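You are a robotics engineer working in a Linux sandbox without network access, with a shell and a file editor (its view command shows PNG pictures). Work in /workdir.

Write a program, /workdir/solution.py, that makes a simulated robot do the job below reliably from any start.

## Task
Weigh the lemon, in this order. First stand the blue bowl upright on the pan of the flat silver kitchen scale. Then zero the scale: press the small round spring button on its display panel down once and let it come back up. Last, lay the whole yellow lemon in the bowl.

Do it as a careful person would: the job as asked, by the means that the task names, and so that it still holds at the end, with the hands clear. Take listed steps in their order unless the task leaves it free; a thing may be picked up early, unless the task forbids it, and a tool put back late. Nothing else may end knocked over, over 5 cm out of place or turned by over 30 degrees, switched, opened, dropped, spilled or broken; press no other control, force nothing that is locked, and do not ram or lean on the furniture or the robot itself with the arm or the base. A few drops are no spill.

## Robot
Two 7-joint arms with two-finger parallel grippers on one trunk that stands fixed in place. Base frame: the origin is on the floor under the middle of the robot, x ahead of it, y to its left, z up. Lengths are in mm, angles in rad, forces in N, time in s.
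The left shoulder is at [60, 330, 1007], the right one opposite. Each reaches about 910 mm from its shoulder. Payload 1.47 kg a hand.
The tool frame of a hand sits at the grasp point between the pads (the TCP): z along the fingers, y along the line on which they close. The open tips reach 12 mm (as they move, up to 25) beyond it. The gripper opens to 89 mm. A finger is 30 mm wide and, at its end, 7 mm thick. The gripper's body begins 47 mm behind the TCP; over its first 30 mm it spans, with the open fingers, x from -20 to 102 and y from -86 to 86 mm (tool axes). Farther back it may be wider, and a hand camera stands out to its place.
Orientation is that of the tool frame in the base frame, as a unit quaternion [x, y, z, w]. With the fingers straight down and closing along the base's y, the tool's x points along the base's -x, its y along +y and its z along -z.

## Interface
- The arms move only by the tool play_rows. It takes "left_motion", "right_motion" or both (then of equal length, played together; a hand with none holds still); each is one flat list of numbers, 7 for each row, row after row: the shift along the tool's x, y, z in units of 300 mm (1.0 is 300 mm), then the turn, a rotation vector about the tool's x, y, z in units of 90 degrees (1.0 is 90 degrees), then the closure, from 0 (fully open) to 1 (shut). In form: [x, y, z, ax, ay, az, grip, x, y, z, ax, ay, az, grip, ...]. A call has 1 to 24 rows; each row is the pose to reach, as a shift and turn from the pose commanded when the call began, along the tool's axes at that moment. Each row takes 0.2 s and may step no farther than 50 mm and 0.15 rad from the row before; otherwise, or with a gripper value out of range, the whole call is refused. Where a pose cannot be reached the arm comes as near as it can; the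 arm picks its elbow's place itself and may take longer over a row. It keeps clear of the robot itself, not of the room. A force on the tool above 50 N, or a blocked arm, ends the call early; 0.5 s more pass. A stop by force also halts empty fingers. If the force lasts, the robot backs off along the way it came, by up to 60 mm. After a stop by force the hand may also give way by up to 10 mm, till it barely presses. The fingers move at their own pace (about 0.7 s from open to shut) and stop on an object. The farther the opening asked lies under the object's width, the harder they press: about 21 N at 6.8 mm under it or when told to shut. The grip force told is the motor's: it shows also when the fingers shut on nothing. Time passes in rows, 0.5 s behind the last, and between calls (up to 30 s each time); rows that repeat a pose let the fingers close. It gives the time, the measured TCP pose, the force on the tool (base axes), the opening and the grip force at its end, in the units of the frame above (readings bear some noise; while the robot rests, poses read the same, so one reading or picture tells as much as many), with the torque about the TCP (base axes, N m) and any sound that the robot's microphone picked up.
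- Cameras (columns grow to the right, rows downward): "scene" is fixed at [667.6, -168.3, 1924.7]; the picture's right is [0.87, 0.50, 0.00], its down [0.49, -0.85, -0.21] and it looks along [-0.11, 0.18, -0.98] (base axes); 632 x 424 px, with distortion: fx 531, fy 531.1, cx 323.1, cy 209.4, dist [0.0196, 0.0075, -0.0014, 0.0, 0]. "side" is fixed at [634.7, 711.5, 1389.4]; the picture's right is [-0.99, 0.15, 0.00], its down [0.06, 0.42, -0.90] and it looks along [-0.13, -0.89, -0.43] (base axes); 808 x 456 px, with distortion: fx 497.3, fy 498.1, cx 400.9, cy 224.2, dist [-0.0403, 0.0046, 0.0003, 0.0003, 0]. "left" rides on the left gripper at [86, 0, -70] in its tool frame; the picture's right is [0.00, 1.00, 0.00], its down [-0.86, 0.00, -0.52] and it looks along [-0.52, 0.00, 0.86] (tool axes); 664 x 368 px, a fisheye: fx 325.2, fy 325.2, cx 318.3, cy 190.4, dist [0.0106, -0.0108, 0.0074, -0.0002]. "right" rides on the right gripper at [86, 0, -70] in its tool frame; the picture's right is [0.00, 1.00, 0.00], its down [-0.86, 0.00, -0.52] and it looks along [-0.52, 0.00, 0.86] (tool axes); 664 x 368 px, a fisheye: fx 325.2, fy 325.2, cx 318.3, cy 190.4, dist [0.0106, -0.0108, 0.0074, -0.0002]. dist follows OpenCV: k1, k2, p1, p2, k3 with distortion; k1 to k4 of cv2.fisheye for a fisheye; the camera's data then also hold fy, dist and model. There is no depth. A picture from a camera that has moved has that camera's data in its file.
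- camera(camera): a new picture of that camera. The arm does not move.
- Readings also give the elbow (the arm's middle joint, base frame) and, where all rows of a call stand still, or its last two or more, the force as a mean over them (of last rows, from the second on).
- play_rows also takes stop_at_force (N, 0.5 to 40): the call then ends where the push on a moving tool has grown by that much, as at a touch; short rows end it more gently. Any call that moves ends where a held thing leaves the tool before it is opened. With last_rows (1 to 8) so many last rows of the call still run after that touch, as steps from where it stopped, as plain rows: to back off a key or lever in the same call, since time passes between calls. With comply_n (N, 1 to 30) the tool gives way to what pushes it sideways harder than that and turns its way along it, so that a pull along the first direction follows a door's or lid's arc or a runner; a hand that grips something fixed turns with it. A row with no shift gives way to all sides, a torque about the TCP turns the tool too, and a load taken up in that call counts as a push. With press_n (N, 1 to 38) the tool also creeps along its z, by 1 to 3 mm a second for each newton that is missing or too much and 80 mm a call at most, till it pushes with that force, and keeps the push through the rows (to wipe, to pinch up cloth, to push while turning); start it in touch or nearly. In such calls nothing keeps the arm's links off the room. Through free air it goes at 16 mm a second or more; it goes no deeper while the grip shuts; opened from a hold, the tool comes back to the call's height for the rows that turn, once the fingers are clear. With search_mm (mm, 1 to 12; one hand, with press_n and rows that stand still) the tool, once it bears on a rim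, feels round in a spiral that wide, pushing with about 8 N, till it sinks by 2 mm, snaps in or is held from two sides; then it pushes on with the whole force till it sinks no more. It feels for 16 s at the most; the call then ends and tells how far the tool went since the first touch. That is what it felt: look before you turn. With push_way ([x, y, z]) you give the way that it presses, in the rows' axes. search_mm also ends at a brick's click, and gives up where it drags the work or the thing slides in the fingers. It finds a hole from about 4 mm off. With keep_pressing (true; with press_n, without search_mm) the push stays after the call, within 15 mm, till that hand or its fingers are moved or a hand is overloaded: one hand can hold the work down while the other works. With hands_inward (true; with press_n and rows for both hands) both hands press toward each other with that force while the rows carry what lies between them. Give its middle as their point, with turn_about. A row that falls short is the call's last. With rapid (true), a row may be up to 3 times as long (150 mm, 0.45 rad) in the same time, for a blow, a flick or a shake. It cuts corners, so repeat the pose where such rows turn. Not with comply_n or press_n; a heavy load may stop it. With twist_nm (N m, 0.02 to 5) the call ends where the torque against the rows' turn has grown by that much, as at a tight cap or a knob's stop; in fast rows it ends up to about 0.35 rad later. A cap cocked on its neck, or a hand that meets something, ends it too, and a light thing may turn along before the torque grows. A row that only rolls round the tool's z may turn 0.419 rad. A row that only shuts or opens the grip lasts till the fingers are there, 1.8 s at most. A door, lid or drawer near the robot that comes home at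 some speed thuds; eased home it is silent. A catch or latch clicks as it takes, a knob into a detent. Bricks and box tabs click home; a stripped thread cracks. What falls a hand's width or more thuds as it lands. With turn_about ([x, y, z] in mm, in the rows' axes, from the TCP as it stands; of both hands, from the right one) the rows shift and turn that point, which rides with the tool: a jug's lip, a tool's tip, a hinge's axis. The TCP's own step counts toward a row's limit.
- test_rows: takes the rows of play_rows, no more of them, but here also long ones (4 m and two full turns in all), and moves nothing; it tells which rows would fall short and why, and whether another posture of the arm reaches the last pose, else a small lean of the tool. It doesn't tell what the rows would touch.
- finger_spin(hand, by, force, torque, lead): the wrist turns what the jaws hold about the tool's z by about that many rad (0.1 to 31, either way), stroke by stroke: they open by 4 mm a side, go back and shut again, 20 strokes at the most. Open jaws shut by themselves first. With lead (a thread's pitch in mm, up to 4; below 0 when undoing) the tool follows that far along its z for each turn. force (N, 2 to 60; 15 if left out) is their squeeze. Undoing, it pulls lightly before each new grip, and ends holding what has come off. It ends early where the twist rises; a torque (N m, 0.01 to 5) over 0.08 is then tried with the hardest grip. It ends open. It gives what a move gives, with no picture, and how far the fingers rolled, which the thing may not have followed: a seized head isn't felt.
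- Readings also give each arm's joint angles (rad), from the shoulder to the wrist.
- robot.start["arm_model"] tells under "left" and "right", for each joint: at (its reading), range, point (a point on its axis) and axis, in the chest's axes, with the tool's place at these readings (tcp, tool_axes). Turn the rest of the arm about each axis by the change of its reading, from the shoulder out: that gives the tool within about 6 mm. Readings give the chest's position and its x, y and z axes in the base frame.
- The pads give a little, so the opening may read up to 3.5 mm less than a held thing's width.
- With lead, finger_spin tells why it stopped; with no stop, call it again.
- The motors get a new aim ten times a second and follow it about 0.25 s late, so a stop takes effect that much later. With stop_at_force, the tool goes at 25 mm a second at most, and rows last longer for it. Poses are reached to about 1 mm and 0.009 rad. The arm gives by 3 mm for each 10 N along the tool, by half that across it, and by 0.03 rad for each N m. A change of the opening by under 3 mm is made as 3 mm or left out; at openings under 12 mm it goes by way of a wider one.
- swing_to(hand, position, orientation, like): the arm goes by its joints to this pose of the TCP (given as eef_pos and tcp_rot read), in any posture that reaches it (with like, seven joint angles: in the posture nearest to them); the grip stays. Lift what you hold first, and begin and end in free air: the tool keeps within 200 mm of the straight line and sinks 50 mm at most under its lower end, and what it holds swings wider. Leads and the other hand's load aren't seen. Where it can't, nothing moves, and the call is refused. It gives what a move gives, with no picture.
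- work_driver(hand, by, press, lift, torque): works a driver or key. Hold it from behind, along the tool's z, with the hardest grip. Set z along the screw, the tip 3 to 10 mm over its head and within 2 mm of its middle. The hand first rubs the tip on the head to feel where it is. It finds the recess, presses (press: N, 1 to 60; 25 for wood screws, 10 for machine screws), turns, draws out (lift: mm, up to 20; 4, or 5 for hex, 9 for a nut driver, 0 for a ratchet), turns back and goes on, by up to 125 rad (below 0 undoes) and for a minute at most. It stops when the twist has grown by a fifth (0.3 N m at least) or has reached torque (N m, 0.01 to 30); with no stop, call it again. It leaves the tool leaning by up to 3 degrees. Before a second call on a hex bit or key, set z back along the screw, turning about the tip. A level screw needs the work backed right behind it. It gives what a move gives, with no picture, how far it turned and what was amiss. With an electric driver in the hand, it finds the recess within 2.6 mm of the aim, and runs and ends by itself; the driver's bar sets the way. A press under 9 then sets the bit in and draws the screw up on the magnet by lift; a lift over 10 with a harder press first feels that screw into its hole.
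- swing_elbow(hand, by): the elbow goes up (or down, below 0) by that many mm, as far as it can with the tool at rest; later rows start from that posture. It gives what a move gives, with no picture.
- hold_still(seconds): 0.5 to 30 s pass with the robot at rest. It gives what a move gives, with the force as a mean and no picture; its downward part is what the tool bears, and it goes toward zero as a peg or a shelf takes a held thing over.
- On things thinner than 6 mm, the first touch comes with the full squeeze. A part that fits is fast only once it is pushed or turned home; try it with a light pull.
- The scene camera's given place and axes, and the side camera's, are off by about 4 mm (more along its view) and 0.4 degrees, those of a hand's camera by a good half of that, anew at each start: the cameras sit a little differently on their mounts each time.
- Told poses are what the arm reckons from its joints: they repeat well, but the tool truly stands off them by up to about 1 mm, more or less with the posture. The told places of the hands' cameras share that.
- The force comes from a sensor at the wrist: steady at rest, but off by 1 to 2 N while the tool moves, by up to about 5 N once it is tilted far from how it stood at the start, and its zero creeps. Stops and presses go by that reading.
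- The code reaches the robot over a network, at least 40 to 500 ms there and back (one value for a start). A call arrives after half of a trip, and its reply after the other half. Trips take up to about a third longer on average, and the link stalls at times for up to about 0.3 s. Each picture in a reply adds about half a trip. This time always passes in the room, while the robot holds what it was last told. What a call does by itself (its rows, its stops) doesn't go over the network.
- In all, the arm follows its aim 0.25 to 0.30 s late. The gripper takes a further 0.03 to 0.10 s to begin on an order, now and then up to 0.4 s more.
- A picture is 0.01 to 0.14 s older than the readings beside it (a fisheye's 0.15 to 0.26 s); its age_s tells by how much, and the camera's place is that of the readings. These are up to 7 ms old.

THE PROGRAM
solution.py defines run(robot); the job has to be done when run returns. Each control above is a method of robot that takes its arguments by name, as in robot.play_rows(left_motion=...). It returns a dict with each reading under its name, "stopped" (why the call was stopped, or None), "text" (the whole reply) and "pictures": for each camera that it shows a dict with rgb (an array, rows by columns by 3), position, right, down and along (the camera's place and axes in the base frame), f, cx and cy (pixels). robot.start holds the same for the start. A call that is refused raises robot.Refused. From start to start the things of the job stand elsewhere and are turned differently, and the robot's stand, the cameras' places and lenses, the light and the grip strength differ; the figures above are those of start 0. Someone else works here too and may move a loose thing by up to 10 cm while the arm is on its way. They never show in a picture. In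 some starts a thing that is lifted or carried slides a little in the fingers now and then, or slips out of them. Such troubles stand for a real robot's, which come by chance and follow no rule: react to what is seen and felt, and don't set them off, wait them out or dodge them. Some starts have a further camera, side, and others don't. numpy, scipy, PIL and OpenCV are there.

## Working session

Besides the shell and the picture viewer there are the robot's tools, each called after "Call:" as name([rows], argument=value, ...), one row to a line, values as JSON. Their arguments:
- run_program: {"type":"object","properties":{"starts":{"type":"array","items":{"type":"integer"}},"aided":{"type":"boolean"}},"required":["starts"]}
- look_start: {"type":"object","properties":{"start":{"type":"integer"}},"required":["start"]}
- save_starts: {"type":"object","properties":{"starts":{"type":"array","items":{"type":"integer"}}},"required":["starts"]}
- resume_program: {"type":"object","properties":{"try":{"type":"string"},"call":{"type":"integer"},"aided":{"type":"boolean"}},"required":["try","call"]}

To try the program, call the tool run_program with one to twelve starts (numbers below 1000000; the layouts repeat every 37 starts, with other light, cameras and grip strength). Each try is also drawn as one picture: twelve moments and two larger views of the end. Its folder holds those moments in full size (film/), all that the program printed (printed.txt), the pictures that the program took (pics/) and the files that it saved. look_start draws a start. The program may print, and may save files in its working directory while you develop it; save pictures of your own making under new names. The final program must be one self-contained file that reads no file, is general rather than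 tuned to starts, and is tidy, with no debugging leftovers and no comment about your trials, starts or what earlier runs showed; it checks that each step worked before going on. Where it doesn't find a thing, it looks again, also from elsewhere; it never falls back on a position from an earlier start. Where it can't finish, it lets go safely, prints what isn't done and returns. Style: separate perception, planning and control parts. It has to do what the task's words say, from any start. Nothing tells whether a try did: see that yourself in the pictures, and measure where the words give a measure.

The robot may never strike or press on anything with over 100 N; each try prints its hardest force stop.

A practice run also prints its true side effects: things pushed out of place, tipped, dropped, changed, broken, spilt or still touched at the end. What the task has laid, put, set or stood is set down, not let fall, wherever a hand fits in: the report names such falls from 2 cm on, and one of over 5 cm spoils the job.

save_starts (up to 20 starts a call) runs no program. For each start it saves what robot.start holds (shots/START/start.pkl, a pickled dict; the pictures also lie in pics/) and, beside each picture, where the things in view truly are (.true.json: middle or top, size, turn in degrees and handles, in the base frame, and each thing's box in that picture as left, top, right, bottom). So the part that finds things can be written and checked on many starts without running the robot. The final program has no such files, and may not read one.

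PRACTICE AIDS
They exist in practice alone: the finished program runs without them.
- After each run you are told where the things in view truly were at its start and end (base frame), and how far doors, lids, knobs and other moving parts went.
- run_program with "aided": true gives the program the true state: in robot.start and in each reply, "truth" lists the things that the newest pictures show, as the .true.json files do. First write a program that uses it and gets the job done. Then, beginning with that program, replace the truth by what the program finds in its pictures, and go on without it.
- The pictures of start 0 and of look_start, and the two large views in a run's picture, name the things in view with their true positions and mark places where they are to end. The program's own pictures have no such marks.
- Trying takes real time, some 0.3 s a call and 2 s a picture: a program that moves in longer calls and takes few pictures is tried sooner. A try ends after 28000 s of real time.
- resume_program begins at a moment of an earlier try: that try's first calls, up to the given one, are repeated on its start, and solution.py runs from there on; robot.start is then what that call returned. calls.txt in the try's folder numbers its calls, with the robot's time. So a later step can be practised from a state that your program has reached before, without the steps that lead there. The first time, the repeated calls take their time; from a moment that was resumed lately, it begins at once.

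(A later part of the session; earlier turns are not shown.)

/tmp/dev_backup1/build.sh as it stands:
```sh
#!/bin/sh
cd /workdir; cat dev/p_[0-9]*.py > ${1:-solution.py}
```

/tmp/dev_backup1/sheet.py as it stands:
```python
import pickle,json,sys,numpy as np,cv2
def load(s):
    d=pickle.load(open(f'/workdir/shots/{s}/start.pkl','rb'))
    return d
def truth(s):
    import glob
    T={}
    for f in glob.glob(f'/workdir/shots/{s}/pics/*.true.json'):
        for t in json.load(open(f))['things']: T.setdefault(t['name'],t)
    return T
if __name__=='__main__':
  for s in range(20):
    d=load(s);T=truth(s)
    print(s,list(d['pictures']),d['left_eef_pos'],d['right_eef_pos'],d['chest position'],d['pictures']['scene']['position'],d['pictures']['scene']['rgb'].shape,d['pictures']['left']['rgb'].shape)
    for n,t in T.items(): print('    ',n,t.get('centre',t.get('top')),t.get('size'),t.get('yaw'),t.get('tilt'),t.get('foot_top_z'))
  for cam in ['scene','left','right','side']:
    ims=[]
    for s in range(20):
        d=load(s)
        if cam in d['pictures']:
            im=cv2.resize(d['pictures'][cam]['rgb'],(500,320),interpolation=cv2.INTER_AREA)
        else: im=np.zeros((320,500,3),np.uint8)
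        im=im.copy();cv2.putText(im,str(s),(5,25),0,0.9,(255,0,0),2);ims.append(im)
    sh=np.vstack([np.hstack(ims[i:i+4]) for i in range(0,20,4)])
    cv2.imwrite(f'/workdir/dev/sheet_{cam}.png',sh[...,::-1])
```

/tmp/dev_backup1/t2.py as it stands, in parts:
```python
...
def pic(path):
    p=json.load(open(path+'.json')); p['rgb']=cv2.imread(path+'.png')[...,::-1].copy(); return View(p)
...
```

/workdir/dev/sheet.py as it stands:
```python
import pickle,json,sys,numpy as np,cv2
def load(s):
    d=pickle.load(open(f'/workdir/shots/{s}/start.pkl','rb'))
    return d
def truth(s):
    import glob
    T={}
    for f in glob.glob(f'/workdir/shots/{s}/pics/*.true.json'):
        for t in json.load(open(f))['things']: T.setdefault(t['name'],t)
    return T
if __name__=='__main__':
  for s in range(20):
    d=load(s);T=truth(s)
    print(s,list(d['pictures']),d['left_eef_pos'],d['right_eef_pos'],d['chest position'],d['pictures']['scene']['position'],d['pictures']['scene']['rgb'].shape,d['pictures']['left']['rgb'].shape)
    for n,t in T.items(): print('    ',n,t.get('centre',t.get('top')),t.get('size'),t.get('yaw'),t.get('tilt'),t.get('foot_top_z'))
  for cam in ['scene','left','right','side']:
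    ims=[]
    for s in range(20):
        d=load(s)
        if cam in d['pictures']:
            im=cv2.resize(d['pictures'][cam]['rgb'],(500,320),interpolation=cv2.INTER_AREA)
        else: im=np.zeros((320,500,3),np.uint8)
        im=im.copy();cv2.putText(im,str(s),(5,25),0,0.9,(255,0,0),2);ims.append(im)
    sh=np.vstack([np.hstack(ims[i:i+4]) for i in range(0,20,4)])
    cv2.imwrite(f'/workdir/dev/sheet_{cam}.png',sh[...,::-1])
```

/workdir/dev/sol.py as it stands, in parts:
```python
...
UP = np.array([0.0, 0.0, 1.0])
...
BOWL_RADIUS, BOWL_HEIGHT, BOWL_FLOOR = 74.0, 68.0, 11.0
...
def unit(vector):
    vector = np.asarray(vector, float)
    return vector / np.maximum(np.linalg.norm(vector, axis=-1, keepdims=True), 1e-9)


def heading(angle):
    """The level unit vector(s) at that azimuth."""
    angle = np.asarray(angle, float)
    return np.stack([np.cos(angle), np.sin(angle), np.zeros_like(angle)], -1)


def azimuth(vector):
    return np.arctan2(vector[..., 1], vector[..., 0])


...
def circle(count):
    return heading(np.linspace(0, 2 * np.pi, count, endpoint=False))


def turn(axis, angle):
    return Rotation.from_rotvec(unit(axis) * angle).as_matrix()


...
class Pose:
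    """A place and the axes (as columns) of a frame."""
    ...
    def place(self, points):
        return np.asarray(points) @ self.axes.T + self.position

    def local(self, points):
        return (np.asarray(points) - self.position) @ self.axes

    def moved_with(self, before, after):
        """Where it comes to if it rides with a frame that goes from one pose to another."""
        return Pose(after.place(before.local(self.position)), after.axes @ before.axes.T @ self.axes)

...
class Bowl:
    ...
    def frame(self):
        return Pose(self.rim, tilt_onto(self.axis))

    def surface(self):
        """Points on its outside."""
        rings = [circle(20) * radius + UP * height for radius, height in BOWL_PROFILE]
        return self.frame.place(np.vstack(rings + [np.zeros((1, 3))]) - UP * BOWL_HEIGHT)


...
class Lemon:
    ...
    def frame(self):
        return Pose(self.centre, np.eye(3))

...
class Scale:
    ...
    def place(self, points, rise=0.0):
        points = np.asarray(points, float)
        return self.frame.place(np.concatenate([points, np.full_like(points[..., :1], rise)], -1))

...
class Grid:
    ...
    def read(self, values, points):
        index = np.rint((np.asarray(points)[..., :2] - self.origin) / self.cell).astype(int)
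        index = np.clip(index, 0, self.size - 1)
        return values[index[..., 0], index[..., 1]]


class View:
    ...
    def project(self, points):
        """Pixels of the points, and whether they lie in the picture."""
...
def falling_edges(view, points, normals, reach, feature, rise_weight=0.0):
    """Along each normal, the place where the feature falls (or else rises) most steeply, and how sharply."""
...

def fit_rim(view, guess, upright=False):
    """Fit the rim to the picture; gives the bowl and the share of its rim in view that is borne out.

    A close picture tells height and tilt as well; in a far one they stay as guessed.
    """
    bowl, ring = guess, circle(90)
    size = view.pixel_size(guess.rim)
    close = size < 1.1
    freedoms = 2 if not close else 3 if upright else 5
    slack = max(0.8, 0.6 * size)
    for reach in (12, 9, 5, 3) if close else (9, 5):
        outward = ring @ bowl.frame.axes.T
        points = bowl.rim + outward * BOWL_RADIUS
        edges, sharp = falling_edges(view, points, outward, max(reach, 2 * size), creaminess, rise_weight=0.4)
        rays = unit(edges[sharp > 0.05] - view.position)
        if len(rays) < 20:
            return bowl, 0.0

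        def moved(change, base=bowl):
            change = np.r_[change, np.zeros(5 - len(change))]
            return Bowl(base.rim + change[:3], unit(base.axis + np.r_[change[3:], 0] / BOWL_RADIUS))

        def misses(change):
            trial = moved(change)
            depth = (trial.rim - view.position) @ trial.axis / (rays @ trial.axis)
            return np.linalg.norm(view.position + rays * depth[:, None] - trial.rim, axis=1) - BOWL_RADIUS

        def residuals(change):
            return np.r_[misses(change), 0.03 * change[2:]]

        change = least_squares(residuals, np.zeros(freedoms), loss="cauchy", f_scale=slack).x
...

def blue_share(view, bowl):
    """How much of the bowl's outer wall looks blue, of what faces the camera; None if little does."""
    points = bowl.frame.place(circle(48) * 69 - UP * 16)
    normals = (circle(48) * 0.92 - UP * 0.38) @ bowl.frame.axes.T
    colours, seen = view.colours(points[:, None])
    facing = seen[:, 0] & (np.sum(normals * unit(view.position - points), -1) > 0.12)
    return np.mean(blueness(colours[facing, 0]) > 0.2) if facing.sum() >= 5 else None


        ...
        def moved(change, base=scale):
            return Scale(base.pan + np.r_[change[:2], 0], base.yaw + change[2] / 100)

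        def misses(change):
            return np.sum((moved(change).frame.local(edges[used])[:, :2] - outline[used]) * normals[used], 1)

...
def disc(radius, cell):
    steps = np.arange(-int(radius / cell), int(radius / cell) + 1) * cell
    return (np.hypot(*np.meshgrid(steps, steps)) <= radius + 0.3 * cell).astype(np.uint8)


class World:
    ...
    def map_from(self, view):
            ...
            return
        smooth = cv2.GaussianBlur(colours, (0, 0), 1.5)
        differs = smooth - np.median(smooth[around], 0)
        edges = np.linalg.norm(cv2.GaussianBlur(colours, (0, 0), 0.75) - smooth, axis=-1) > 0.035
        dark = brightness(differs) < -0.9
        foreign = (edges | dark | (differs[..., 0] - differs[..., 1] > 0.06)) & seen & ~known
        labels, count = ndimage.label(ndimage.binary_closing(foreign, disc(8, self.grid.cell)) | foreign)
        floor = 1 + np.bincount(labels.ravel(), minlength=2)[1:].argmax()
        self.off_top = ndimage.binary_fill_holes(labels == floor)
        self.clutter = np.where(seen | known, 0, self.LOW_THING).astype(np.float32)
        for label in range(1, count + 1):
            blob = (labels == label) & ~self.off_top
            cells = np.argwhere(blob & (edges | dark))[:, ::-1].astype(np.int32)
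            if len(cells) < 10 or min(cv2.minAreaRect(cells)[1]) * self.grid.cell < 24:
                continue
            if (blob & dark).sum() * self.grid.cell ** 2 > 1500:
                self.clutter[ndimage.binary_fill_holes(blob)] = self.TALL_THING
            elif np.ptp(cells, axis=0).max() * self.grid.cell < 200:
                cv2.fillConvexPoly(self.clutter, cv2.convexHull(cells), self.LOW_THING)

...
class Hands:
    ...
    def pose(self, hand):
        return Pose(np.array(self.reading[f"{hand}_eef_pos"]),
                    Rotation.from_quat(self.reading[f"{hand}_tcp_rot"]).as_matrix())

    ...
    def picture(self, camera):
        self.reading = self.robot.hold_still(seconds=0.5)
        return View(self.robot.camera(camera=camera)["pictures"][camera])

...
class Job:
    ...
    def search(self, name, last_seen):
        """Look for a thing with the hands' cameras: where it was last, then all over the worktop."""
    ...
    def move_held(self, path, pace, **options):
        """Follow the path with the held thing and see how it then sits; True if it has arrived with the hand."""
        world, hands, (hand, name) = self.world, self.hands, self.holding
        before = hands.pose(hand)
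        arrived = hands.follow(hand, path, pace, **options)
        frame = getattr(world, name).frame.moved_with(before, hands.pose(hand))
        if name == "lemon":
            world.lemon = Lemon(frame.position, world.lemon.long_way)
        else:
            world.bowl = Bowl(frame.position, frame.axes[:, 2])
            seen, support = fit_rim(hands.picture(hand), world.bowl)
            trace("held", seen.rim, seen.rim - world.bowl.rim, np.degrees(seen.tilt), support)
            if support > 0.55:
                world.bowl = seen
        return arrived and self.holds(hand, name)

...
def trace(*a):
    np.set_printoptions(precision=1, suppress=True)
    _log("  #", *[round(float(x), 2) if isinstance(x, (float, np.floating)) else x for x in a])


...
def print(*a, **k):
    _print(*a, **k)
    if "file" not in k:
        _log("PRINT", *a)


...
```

```bash
cd /workdir && ls runs/005_start8/pics/*.png | xargs -n1 basename | tr '\n' ' '; ls runs/005_start13/pics/*.png | xargs -n1 basename | tr '\n' ' '; cat > dev/t8.py <<'E'
from t2 import *
import re
def dataset(run):
    """(picture path, camera, truth dict, following trace line)"""
    L=open(run+'/trace.txt').read().splitlines(); pics=[f for f in sorted(glob.glob(run+'/pics/*.png')) if not os.path.basename(f).startswith('000')]
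    cs=[i for i,l in enumerate(L) if l.startswith('  c ')]
    out=[]
    for i,f in zip(cs,pics):
        T={m[0]:(np.array(eval(m[1])),m[2]) for m in re.findall(r'(bowl|pan|lemon)(\[.*?\])t(\w+)',L[i])}
        prev=[l for l in L[:i] if l.startswith('  . ')][-1]
        out.append((f[:-4],T,L[i+1] if i+1<len(L) else '',prev))
    return out
def overlay(v,b,reach=3):
    im=v.rgb.astype(np.uint8).copy(); ring=circle(90)@b.frame.axes.T
    e,sh=falling_edges(v,b.rim+ring*BOWL_RADIUS,ring,reach,creaminess,0.4)
    for p in v.project(b.rim+ring*BOWL_RADIUS)[0]: cv2.circle(im,tuple(np.rint(p).astype(int).tolist()),0,(255,0,0),-1)
    for p,s in zip(v.project(e)[0],sh):
        if s>0.05: cv2.circle(im,tuple(np.rint(p).astype(int).tolist()),1,(0,255,0),-1)
    return im
if __name__=='__main__':
    ims=[]
    for s,k in [(12,0),(12,2),(8,2),(13,0)]:
        f,T,l,_=[d for d in dataset(f'runs/005_start{s}') if 'held' in d[2]][k]
        v=pic(f); est=np.array([float(x) for x in re.findall(r'-?\d+\.\d*',l)[:3]])
        for g in (T['bowl'][0]+UP*34,est):
            b,su=fit_rim(v,Bowl(g,UP)); print(s,f,b.rim-T['bowl'][0]-UP*34,np.degrees(b.tilt),su); ims.append(cv2.resize(overlay(v,b),(664,368)))
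    cv2.imwrite('dev/z.png',np.vstack([np.hstack(ims[i:i+2]) for i in range(0,len(ims),2)])[...,::-1])
E
python3 dev/t8.py
```

```text
000_left.png 000_right.png 000_scene.png 000_side.png 005_scene.png 010_right.png 015_right.png 022_right.png 026_right.png 032_right.png 036_right.png 039_right.png 055_left.png 060_left.png 083_left.png 088_left.png 093_left.png 096_left.png 104_left.png 119_left.png 000_left.png 000_right.png 000_scene.png 000_side.png 005_scene.png 010_left.png 015_left.png 022_left.png 026_left.png 033_left.png 036_left.png 040_left.png 055_left.png 060_left.png 083_left.png 088_left.png 095_left.png 099_left.png 107_left.png 122_left.png 12 runs/005_start12/pics/052_right [5.  1.5 3.6] 0.8016767181697159 0.8378378378378378
12 runs/005_start12/pics/052_right [-5.  -3.   6.5] 1.6187184341210985 0.6231884057971014
12 runs/005_start12/pics/059_right [3.  0.3 3.4] 0.6434277587664915 0.7
12 runs/005_start12/pics/059_right [-5.7 -8.9 10.9] 2.0848627616391915 0.5694444444444444
8 runs/005_start8/pics/039_right [ 1.1 -1.1 -0.5] 1.6503657990381269 0.6578947368421053
8 runs/005_start8/pics/039_right [-11.1   0.7   7.6] 4.099089891508481 0.6363636363636364
13 runs/005_start13/pics/033_left [2.7 1.  4.7] 0.6544513292265427 0.8611111111111112
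13 runs/005_start13/pics/033_left [-4.8  8.3  7.9] 2.0057115131966565 0.7352941176470589
```

View /workdir/dev/z.png

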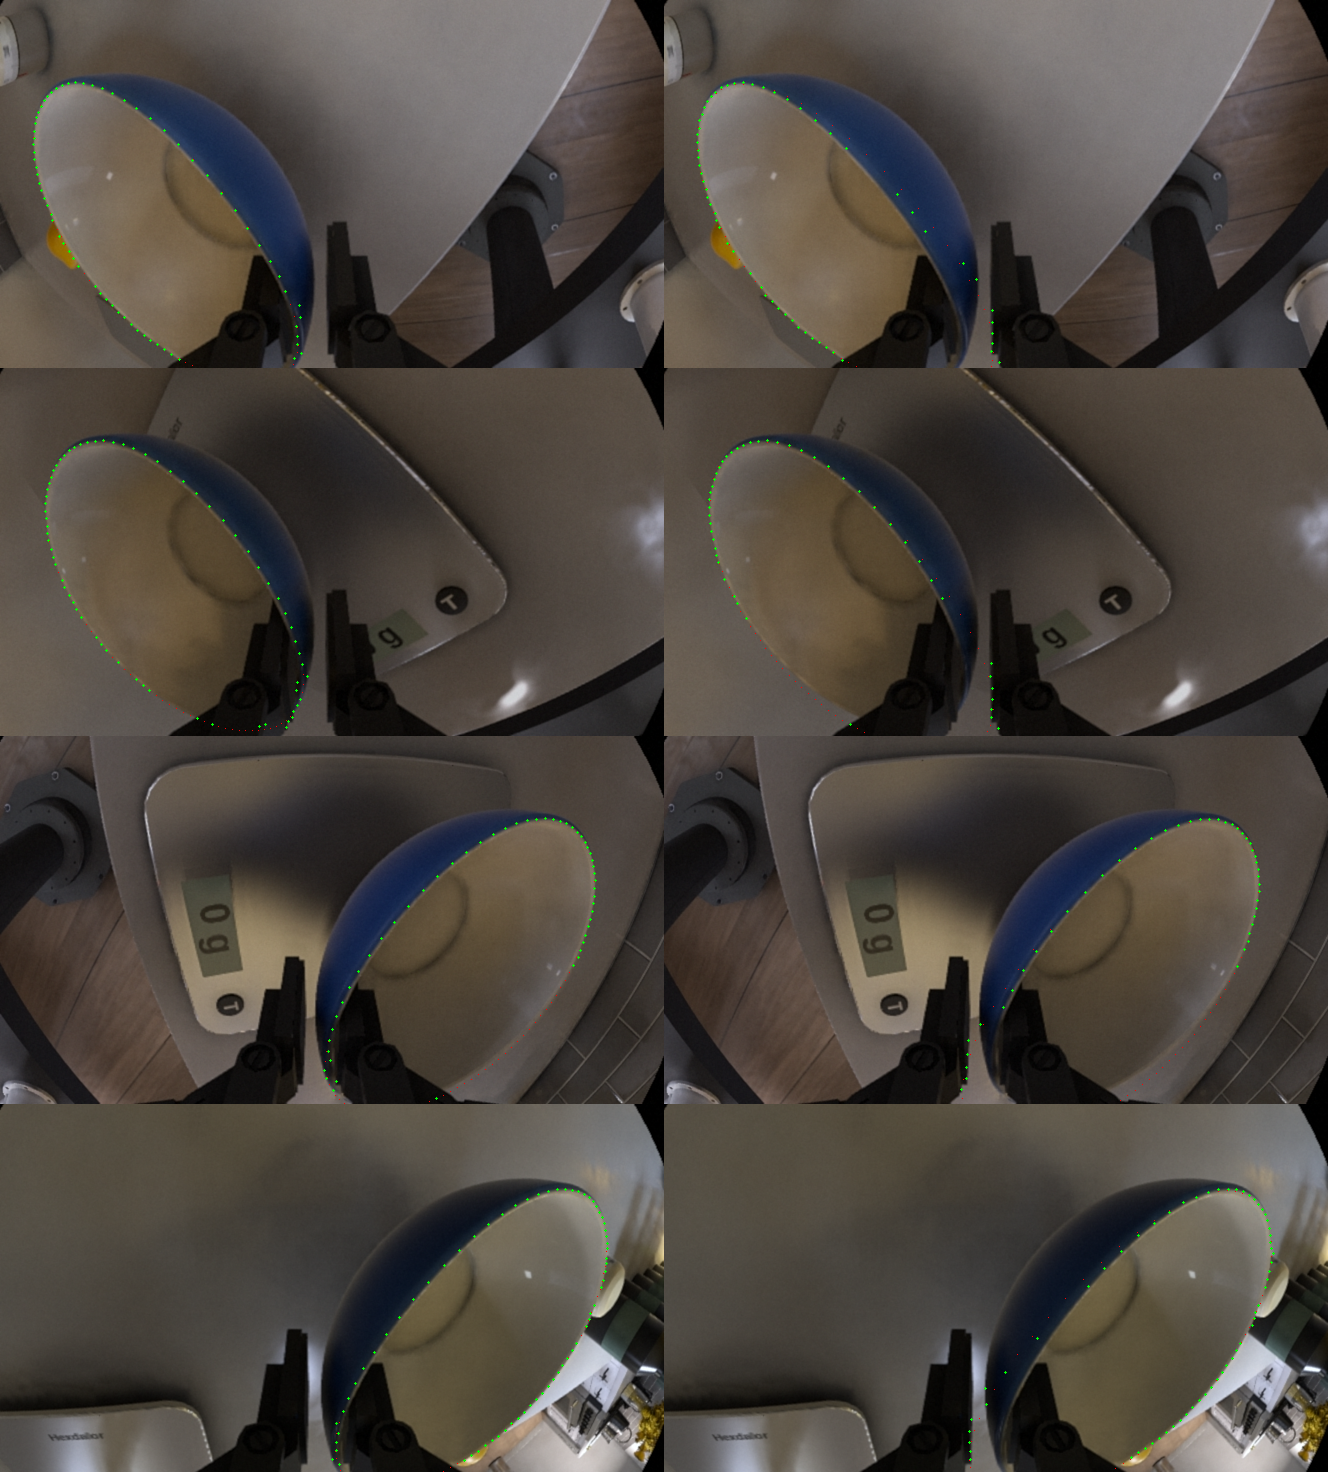

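```bash
cd /workdir && python3 - <<'E'
def sub(path, old, new):
    s=open(path).read(); assert s.count(old)==1,(path,old,s.count(old)); open(path,'w').write(s.replace(old,new))
P='dev/p_1perc.py'
sub(P,'''def fit_rim(view, guess, upright=False):''','''def fit_rim(view, guess, upright=False, pinch=None):''')
sub(P,'''    A close picture tells height and tilt as well; in a far one they stay as guessed.
''','''    A close picture tells height and tilt as well; in a far one they stay as guessed.
    pinch is the pose of a hand that holds the bowl: its fingers hide the rim, which passes between them.
''')
sub(P,'''        points = bowl.rim + outward * BOWL_RADIUS
        edges, sharp = falling_edges(view, points, outward, max(reach, 2 * size), creaminess, rise_weight=0.4)
''','''        if pinch is not None:
            outward = outward[outward @ unit(pinch.position - bowl.rim) < 0.88]
        points = bowl.rim + outward * BOWL_RADIUS
        edges, sharp = falling_edges(view, points, outward, max(reach, 2 * size), creaminess, rise_weight=0.4)
''')
sub(P,'''            return np.r_[misses(change), 0.03 * change[2:]]
''','''            aside = 0.0 if pinch is None else pinch.local(moved(change).rim_near(pinch.position))[1]
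            return np.r_[misses(change), 0.03 * change[2:], np.repeat(0.3 * aside, 8)]
''')
sub('dev/p_0head.py','''    def surface(self):
        """Points on its outside."""''','''    def rim_near(self, point):
        return self.frame.place(heading(azimuth(self.frame.local(point))) * BOWL_RADIUS)

    def surface(self):
        """Points on its outside."""''')
sub('dev/p_4job.py','''fit_rim(hands.picture(hand), world.bowl)''','''fit_rim(hands.picture(hand), world.bowl, pinch=hands.pose(hand))''')
E
sh dev/build.sh dev/sol.py; cat > dev/t9.py <<'E'
from t8 import *
rng=np.random.default_rng(0); allerr=[]
for run in sorted(glob.glob(sys.argv[1])):
    for f,T,l,prev in dataset(run):
        if 'held' not in l or 'bowl' not in T or ' o0.0' in prev: continue
        v=pic(f); R=v.axes.T@np.array([[0,1,0],[-.857,0,-.515],[-.515,0,.857]]); 
        tcp=np.array(eval(re.search(r'\[.*?\]',prev).group(0))); P=Pose(tcp,R); tr=T['bowl'][0]+UP*34
        es=[];ss=[]
        for k in range(8):
            g=Bowl(tr+rng.normal(0,4,3),unit(UP+rng.normal(0,0.03,3))); b,su=fit_rim(v,g,pinch=P); es.append(b.rim-tr); ss.append(su)
        es=np.array(es); m=np.median(es,0)
        print(run[-7:],f[-9:],'med',m,'maxdev %.1f'%np.linalg.norm(es-m,axis=1).max(),'sup %.2f %.2f'%(min(ss),max(ss)),'aside %.1f'%(P.local(Bowl(tr,UP).rim_near(tcp))[1]*np.sign(P.local(tr)[1])))
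E
cd /workdir; python3 dev/t9.py 'runs/005*'
```

```text
start10 028_right med [-1.3 -1.3 -1.8] maxdev 0.2 sup 0.79 0.81 aside 2.6
start10 032_right med [-0.5 -1.4 -1. ] maxdev 0.2 sup 0.79 0.81 aside 0.3
start10 036_right med [-0.3 -1.6 -0.3] maxdev 0.4 sup 0.78 0.78 aside 0.1
start10 /077_left med [ 0.9  3.  -3.2] maxdev 9.4 sup 0.00 0.93 aside 2.2
start10 /081_left med [-0.6  3.4 -3. ] maxdev 1.9 sup 0.75 0.79 aside 1.9
start10 /084_left med [-1.   3.  -3.3] maxdev 7.9 sup 0.71 0.83 aside 2.4
start12 052_right med [3.1 0.7 4.3] maxdev 11.5 sup 0.67 0.86 aside 0.4
start12 056_right med [5.4 2.9 1.7] maxdev 13.3 sup 0.50 0.75 aside 1.8
start12 059_right med [ 0.8 -1.7  4.5] maxdev 8.2 sup 0.55 0.75 aside 1.9
start13 /033_left med [-0.1  3.8  6.2] maxdev 6.7 sup 0.32 0.90 aside 2.1
start13 /036_left med [-0.8  3.9  6.9] maxdev 14.5 sup 0.47 0.62 aside 2.4
start13 /040_left med [-0.5  4.4  7. ] maxdev 4.0 sup 0.46 0.60 aside 2.0
start16 /033_left med [-2.2  0.5  2.7] maxdev 7.6 sup 0.47 0.87 aside 3.2
start16 /037_left med [-3.  -2.   4.7] maxdev 8.8 sup 0.56 0.62 aside 1.9
start16 /040_left med [-3.  -1.8  5.1] maxdev 15.1 sup 0.43 0.63 aside 1.5
start17 /031_left med [-2.4 -0.7 -4.6] maxdev 13.2 sup 0.00 0.76 aside 2.8
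start17 /035_left med [-1.8 -2.4 -4.2] maxdev 0.6 sup 0.59 0.65 aside 1.7
start17 /038_left med [-2.2 -2.2 -4.4] maxdev 0.8 sup 0.57 0.67 aside 1.4
_start2 028_right med [0.1 1.2 0.8] maxdev 0.6 sup 0.83 0.86 aside 2.8
_start2 032_right med [-0.8  0.3  0.2] maxdev 2.2 sup 0.65 0.80 aside 1.9
_start2 035_right med [-0.8  0.5  0.1] maxdev 2.8 sup 0.62 0.72 aside 2.3
_start2 /074_left med [-0.8 -1.2 -1.4] maxdev 0.2 sup 0.86 0.91 aside 3.2
_start2 /078_left med [-1.   1.  -1.8] maxdev 12.8 sup 0.00 0.86 aside 2.4
_start2 /081_left med [-0.5  1.  -2.2] maxdev 4.3 sup 0.74 0.82 aside 2.3
_start7 033_right med [-1.7 -2.2  0.5] maxdev 2.6 sup 0.67 0.75 aside 3.6
_start7 036_right med [-0.3 -0.2 -0.7] maxdev 0.3 sup 0.72 0.73 aside 2.2
_start7 040_right med [-1.5 -3.1  2.4] maxdev 8.8 sup 0.62 0.72 aside 2.4
_start8 032_right med [-2.2  0.9  0.3] maxdev 7.7 sup 0.56 0.76 aside 3.0
_start8 036_right med [ 0.7 -1.7 -1. ] maxdev 13.4 sup 0.49 0.62 aside 0.7
_start8 039_right med [-1.2 -0.8  1. ] maxdev 0.4 sup 0.63 0.63 aside 0.2
```

```bash
cd /workdir && python3 - <<'E'
def sub(path, old, new):
    s=open(path).read(); assert s.count(old)==1,(path,old,s.count(old)); open(path,'w').write(s.replace(old,new))
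P='dev/p_1perc.py'
sub(P,'''def blue_share(view, bowl):''','''def find_held_bowl(view, expected, pinch):
    """The bowl in the fingers: as expected, or slid down or drooping; None if the picture doesn't tell."""
    pivot = Pose(expected.rim_near(pinch.position), np.eye(3))
    fits = []
    for slide, droop in itertools.product((0, -4, 4, 10), (0, -0.06, 0.06, 0.2)):
        sagged = Pose(pivot.position + pinch.axes[:, 2] * slide, turn(np.cross(UP, expected.rim - pivot.position), droop))
        frame = expected.frame.moved_with(pivot, sagged)
        fits.append(fit_rim(view, Bowl(frame.position, frame.axes[:, 2]), pinch=pinch))
    bowl, support = max(fits, key=lambda fit: fit[1] - 0.004 * np.linalg.norm(fit[0].rim - expected.rim))
    return bowl if support > 0.55 else None


def blue_share(view, bowl):''')
sub('dev/p_4job.py','''            seen, support = fit_rim(hands.picture(hand), world.bowl, pinch=hands.pose(hand))
            trace("held", seen.rim, seen.rim - world.bowl.rim, np.degrees(seen.tilt), support)
            if support > 0.55:
                world.bowl = seen
''','''            seen = find_held_bowl(hands.picture(hand), world.bowl, hands.pose(hand))
            trace("held", seen and seen.rim, seen and seen.rim - world.bowl.rim, seen and np.degrees(seen.tilt))
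            world.bowl = seen or world.bowl
''')
sub('dev/t9.py','''b,su=fit_rim(v,g,pinch=P); es.append(b.rim-tr); ss.append(su)''','''t0=time.time(); b=find_held_bowl(v,g,P); dt=time.time()-t0; es.append((b or g).rim-tr); ss.append(b is not None)''')
sub('dev/t9.py','''range(8)''','''range(5)''')
sub('dev/t9.py',"""'sup %.2f %.2f'%(min(ss),max(ss))""","""'ok',sum(ss),'%.2fs'%dt""")
E
sh dev/build.sh dev/sol.py; python3 dev/t9.py 'runs/005*'
```

```text
start10 028_right med [-1.4 -1.3 -1.7] maxdev 0.2 ok 5 0.86s aside 2.6
start10 032_right med [-0.4 -1.4 -1.1] maxdev 0.2 ok 5 0.74s aside 0.3
start10 036_right med [-0.4 -1.6 -0.1] maxdev 0.4 ok 5 0.66s aside 0.1
start10 /077_left med [ 0.9  2.9 -3.2] maxdev 0.4 ok 5 0.84s aside 2.2
start10 /081_left med [-0.4  3.4 -3. ] maxdev 1.9 ok 5 0.97s aside 1.9
start10 /084_left med [-1.1  3.  -3.3] maxdev 1.0 ok 5 1.03s aside 2.4
start12 052_right med [3.4 0.8 4.2] maxdev 0.7 ok 5 1.40s aside 0.4
start12 056_right med [2.5 0.3 3.5] maxdev 8.6 ok 5 1.38s aside 1.8
start12 059_right med [5.7 3.1 1.3] maxdev 2.6 ok 5 1.04s aside 1.9
start13 /033_left med [-0.4  4.   6.3] maxdev 0.8 ok 5 1.15s aside 2.1
start13 /036_left med [ 1.4 -1.3  3.8] maxdev 15.6 ok 5 1.17s aside 2.4
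start13 /040_left med [-0.3  3.6  6.7] maxdev 11.3 ok 5 1.15s aside 2.0
start16 /033_left med [-1.8  0.6  2.5] maxdev 0.5 ok 5 0.98s aside 3.2
start16 /037_left med [-1.1  0.3  2. ] maxdev 4.3 ok 5 0.93s aside 1.9
start16 /040_left med [-1.1  0.6  2.4] maxdev 3.4 ok 5 0.84s aside 1.5
start17 /031_left med [-2.3 -0.9 -4.6] maxdev 0.2 ok 5 1.10s aside 2.8
start17 /035_left med [-1.8 -2.4 -4.2] maxdev 0.0 ok 5 0.89s aside 1.7
start17 /038_left med [-2.1 -2.3 -4.4] maxdev 0.1 ok 5 1.10s aside 1.4
_start2 028_right med [0.3 1.  0.7] maxdev 0.7 ok 5 0.85s aside 2.8
_start2 032_right med [-0.4  0.   0. ] maxdev 0.7 ok 5 1.07s aside 1.9
_start2 035_right med [-0.8  0.5  0. ] maxdev 0.4 ok 5 0.88s aside 2.3
_start2 /074_left med [-0.7 -1.2 -1.5] maxdev 0.3 ok 5 0.79s aside 3.2
_start2 /078_left med [-0.7  1.  -2. ] maxdev 0.5 ok 5 0.65s aside 2.4
_start2 /081_left med [ 0.1  1.2 -2.4] maxdev 3.0 ok 5 1.01s aside 2.3
_start7 033_right med [-1.  -1.3 -0.5] maxdev 0.3 ok 5 0.90s aside 3.6
_start7 036_right med [-0.4 -0.4 -0.6] maxdev 0.2 ok 5 0.83s aside 2.2
_start7 040_right med [-1.  -1.5  0.7] maxdev 1.5 ok 5 0.75s aside 2.4
_start8 032_right med [ 0.1 -2.3 -3.3] maxdev 0.6 ok 5 0.94s aside 3.0
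_start8 036_right med [-1.7 -1.3  0.8] maxdev 0.7 ok 5 0.85s aside 0.7
_start8 039_right med [-1.5 -0.8  1.2] maxdev 5.4 ok 5 0.84s aside 0.2
```

```bash
cd /workdir && python3 - <<'E'
def sub(path, old, new):
    s=open(path).read(); assert s.count(old)==1,(path,old,s.count(old)); open(path,'w').write(s.replace(old,new))
P='dev/p_1perc.py'
sub(P,'''        self.clutter = np.where(seen | known''','''        patches = ndimage.label(ndimage.binary_opening(~self.off_top, disc(40, self.grid.cell)))[0]
        self.off_top = patches != self.grid.read(patches, self.scale.pan)
        self.clutter = np.where(seen | known''')
E
sh dev/build.sh dev/sol.py; sh dev/build.sh; python3 dev/t4.py "[2,3,6,8,13,16,17,18]"
```

```text
2 wt=909 | B r c=0.1 t19/r20>t20/r20 q7 -0.6>-0.4 h25 | B l c=0.1 t19/r20>t20/r19 q7 0.8>0.9 h38 | P l t8 | L l c=5.5 t43/r0>t29/r0 q7 0.5>0.0 h109 dev14  3.1s
3 wt=912 | B r c=0.1 t19/r20>t20/r20 q7 -0.8>-0.7 h38 | P l t0 | L l c=1.8 t12/r0>t12/r0 q7 -0.4>0.0 h106 dev0  1.9s
6 wt=912 | B r c=0.4 t24/r20>t24/r19 q7 -1.2>-0.9 h38 | P l t0 | L l c=1.8 t12/r0>t12/r0 q7 -0.0>-0.6 h106 dev0  2.0s
8 wt=918 | B r c=0.1 t19/r20>t19/r20 q7 -0.4>-0.7 h38 | P l t0 | L l c=2.7 t14/r8>t21/r0 q7 -0.4>-0.7 h109 dev1  2.2s
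13 wt=910 | B l c=0.1 t19/r20>t20/r20 q7 0.3>-0.3 h38 | P l t0 | L l c=1.8 t0/r0>t0/r0 q7 -1.2>-0.7 h106 dev0  2.0s
16 wt=914 | B l c=0.0 t19/r-20>t19/r-20 q7 -0.5>-0.3 h38 | P l t0 | L r c=1.1 t34/r0>t34/r0 q7 -0.3>-1.3 h25 dev0 | L l c=2.2 t8/r-9>t12/r0 q7 -1.5>-0.0 h109 dev0  3.6s
17 wt=911 | B l c=0.1 t19/r-20>t19/r-20 q7 -0.1>0.5 h38 | P l t0 | L l c=1.6 t0/r0>t0/r0 q7 0.4>0.7 h106 dev0  2.0s
18 wt=912 | B r c=0.0 t19/r-20>t19/r-20 q7 0.5>0.5 h38 | P l t0 | L r c=2.0 t0/r0>t12/r0 q7 -1.3>-0.0 h108 dev0  2.1s
```

View /workdir/dev/z.png

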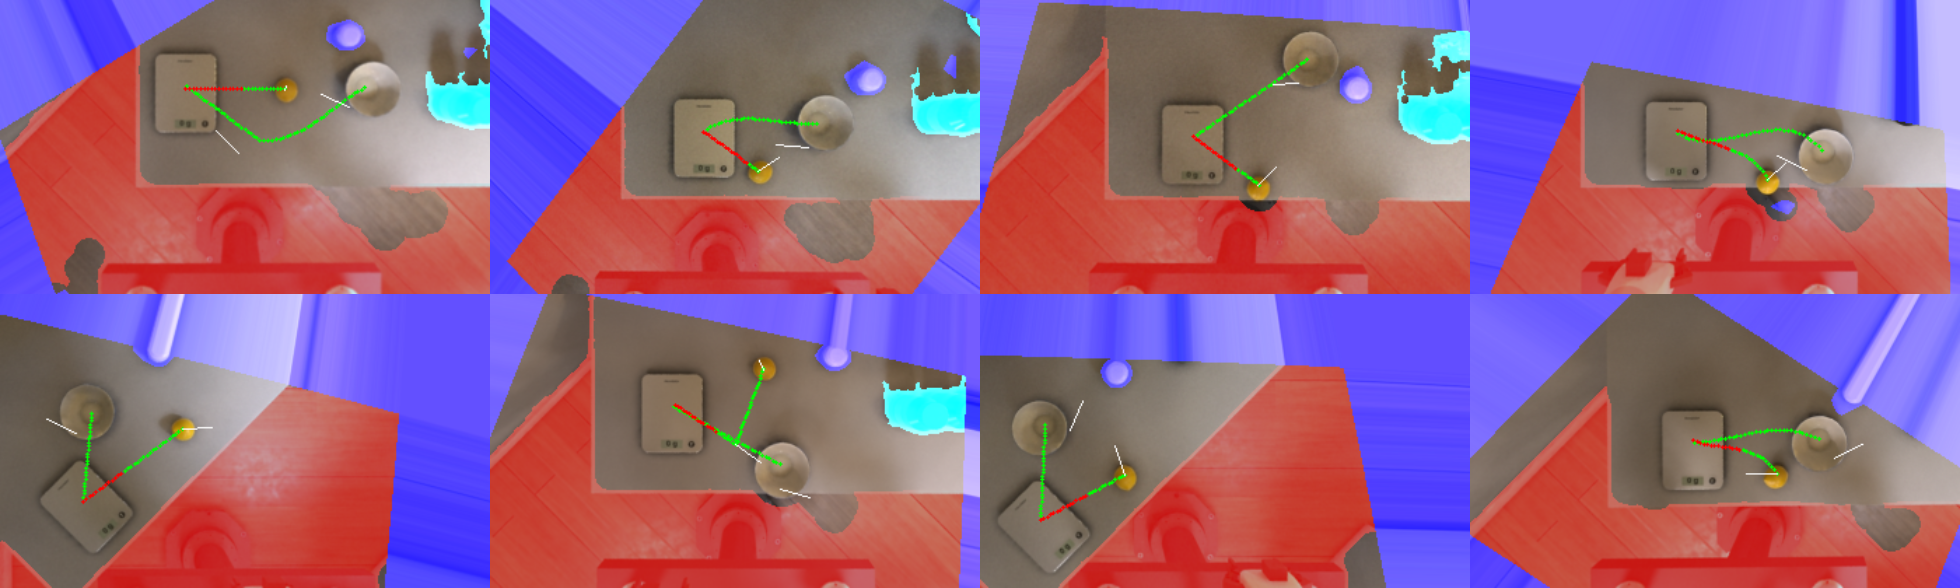

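```bash
cd /workdir && python3 - <<'E'
def sub(path, old, new):
    s=open(path).read(); assert s.count(old)==1,(path,old,s.count(old)); open(path,'w').write(s.replace(old,new))
P='dev/p_1perc.py'
sub(P,'''        self.off_top = ndimage.binary_fill_holes(labels == floor)
        patches = ndimage.label(ndimage.binary_opening(~self.off_top, disc(40, self.grid.cell)))[0]
        self.off_top = patches != self.grid.read(patches, self.scale.pan)
''','''        off_top = ndimage.binary_fill_holes(labels == floor)
        inland = ndimage.distance_transform_edt(~off_top) * self.grid.cell > 140
        self.off_top = ndimage.distance_transform_edt(~inland) * self.grid.cell > 140     # glare on the floor filled in
''')
sub(P,'''blob = (labels == label) & ~self.off_top''','''blob = (labels == label) & ~off_top''')
E
sh dev/build.sh dev/sol.py; sh dev/build.sh; python3 dev/t4.py "[2,3,6,8,13,16,17,18]" | cut -c1-100
```

```text
2 wt=909 | B r c=0.1 t19/r20>t20/r20 q7 -0.6>-0.4 h25 | B l c=0.1 t19/r20>t20/r19 q7 0.8>0.9 h38 | P
3 wt=912 | B r c=0.1 t19/r20>t20/r20 q7 -0.8>-0.7 h38 | P l t0 | L l c=1.8 t12/r0>t12/r0 q7 -0.4>0.0
6 wt=912 | B r c=0.4 t24/r20>t24/r19 q7 -1.2>-0.9 h38 | P l t0 | L l c=1.8 t12/r0>t12/r0 q7 -0.0>-0.
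8 wt=918 | B r c=0.1 t19/r20>t19/r20 q7 -0.4>-0.7 h38 | P l t0 | L l c=2.7 t14/r8>t21/r0 q7 -0.4>-0.
13 wt=910 | B l c=0.1 t19/r20>t20/r20 q7 0.3>-0.3 h38 | P l t0 | L l c=1.8 t0/r0>t0/r0 q7 -1.2>-0.7 
16 wt=914 | B l c=0.0 t19/r-20>t19/r-20 q7 -0.5>-0.3 h38 | P l t0 | L r c=1.1 t34/r0>t34/r0 q7 -0.3>
17 wt=911 | B l c=0.1 t19/r-20>t19/r-20 q7 -0.1>0.5 h38 | P l t0 | L l c=1.6 t0/r0>t0/r0 q7 0.4>0.7 
18 wt=912 | B r c=0.0 t19/r-20>t19/r-20 q7 0.5>0.5 h38 | P l t0 | L r c=2.0 t0/r0>t12/r0 q7 -1.3>-0.
```

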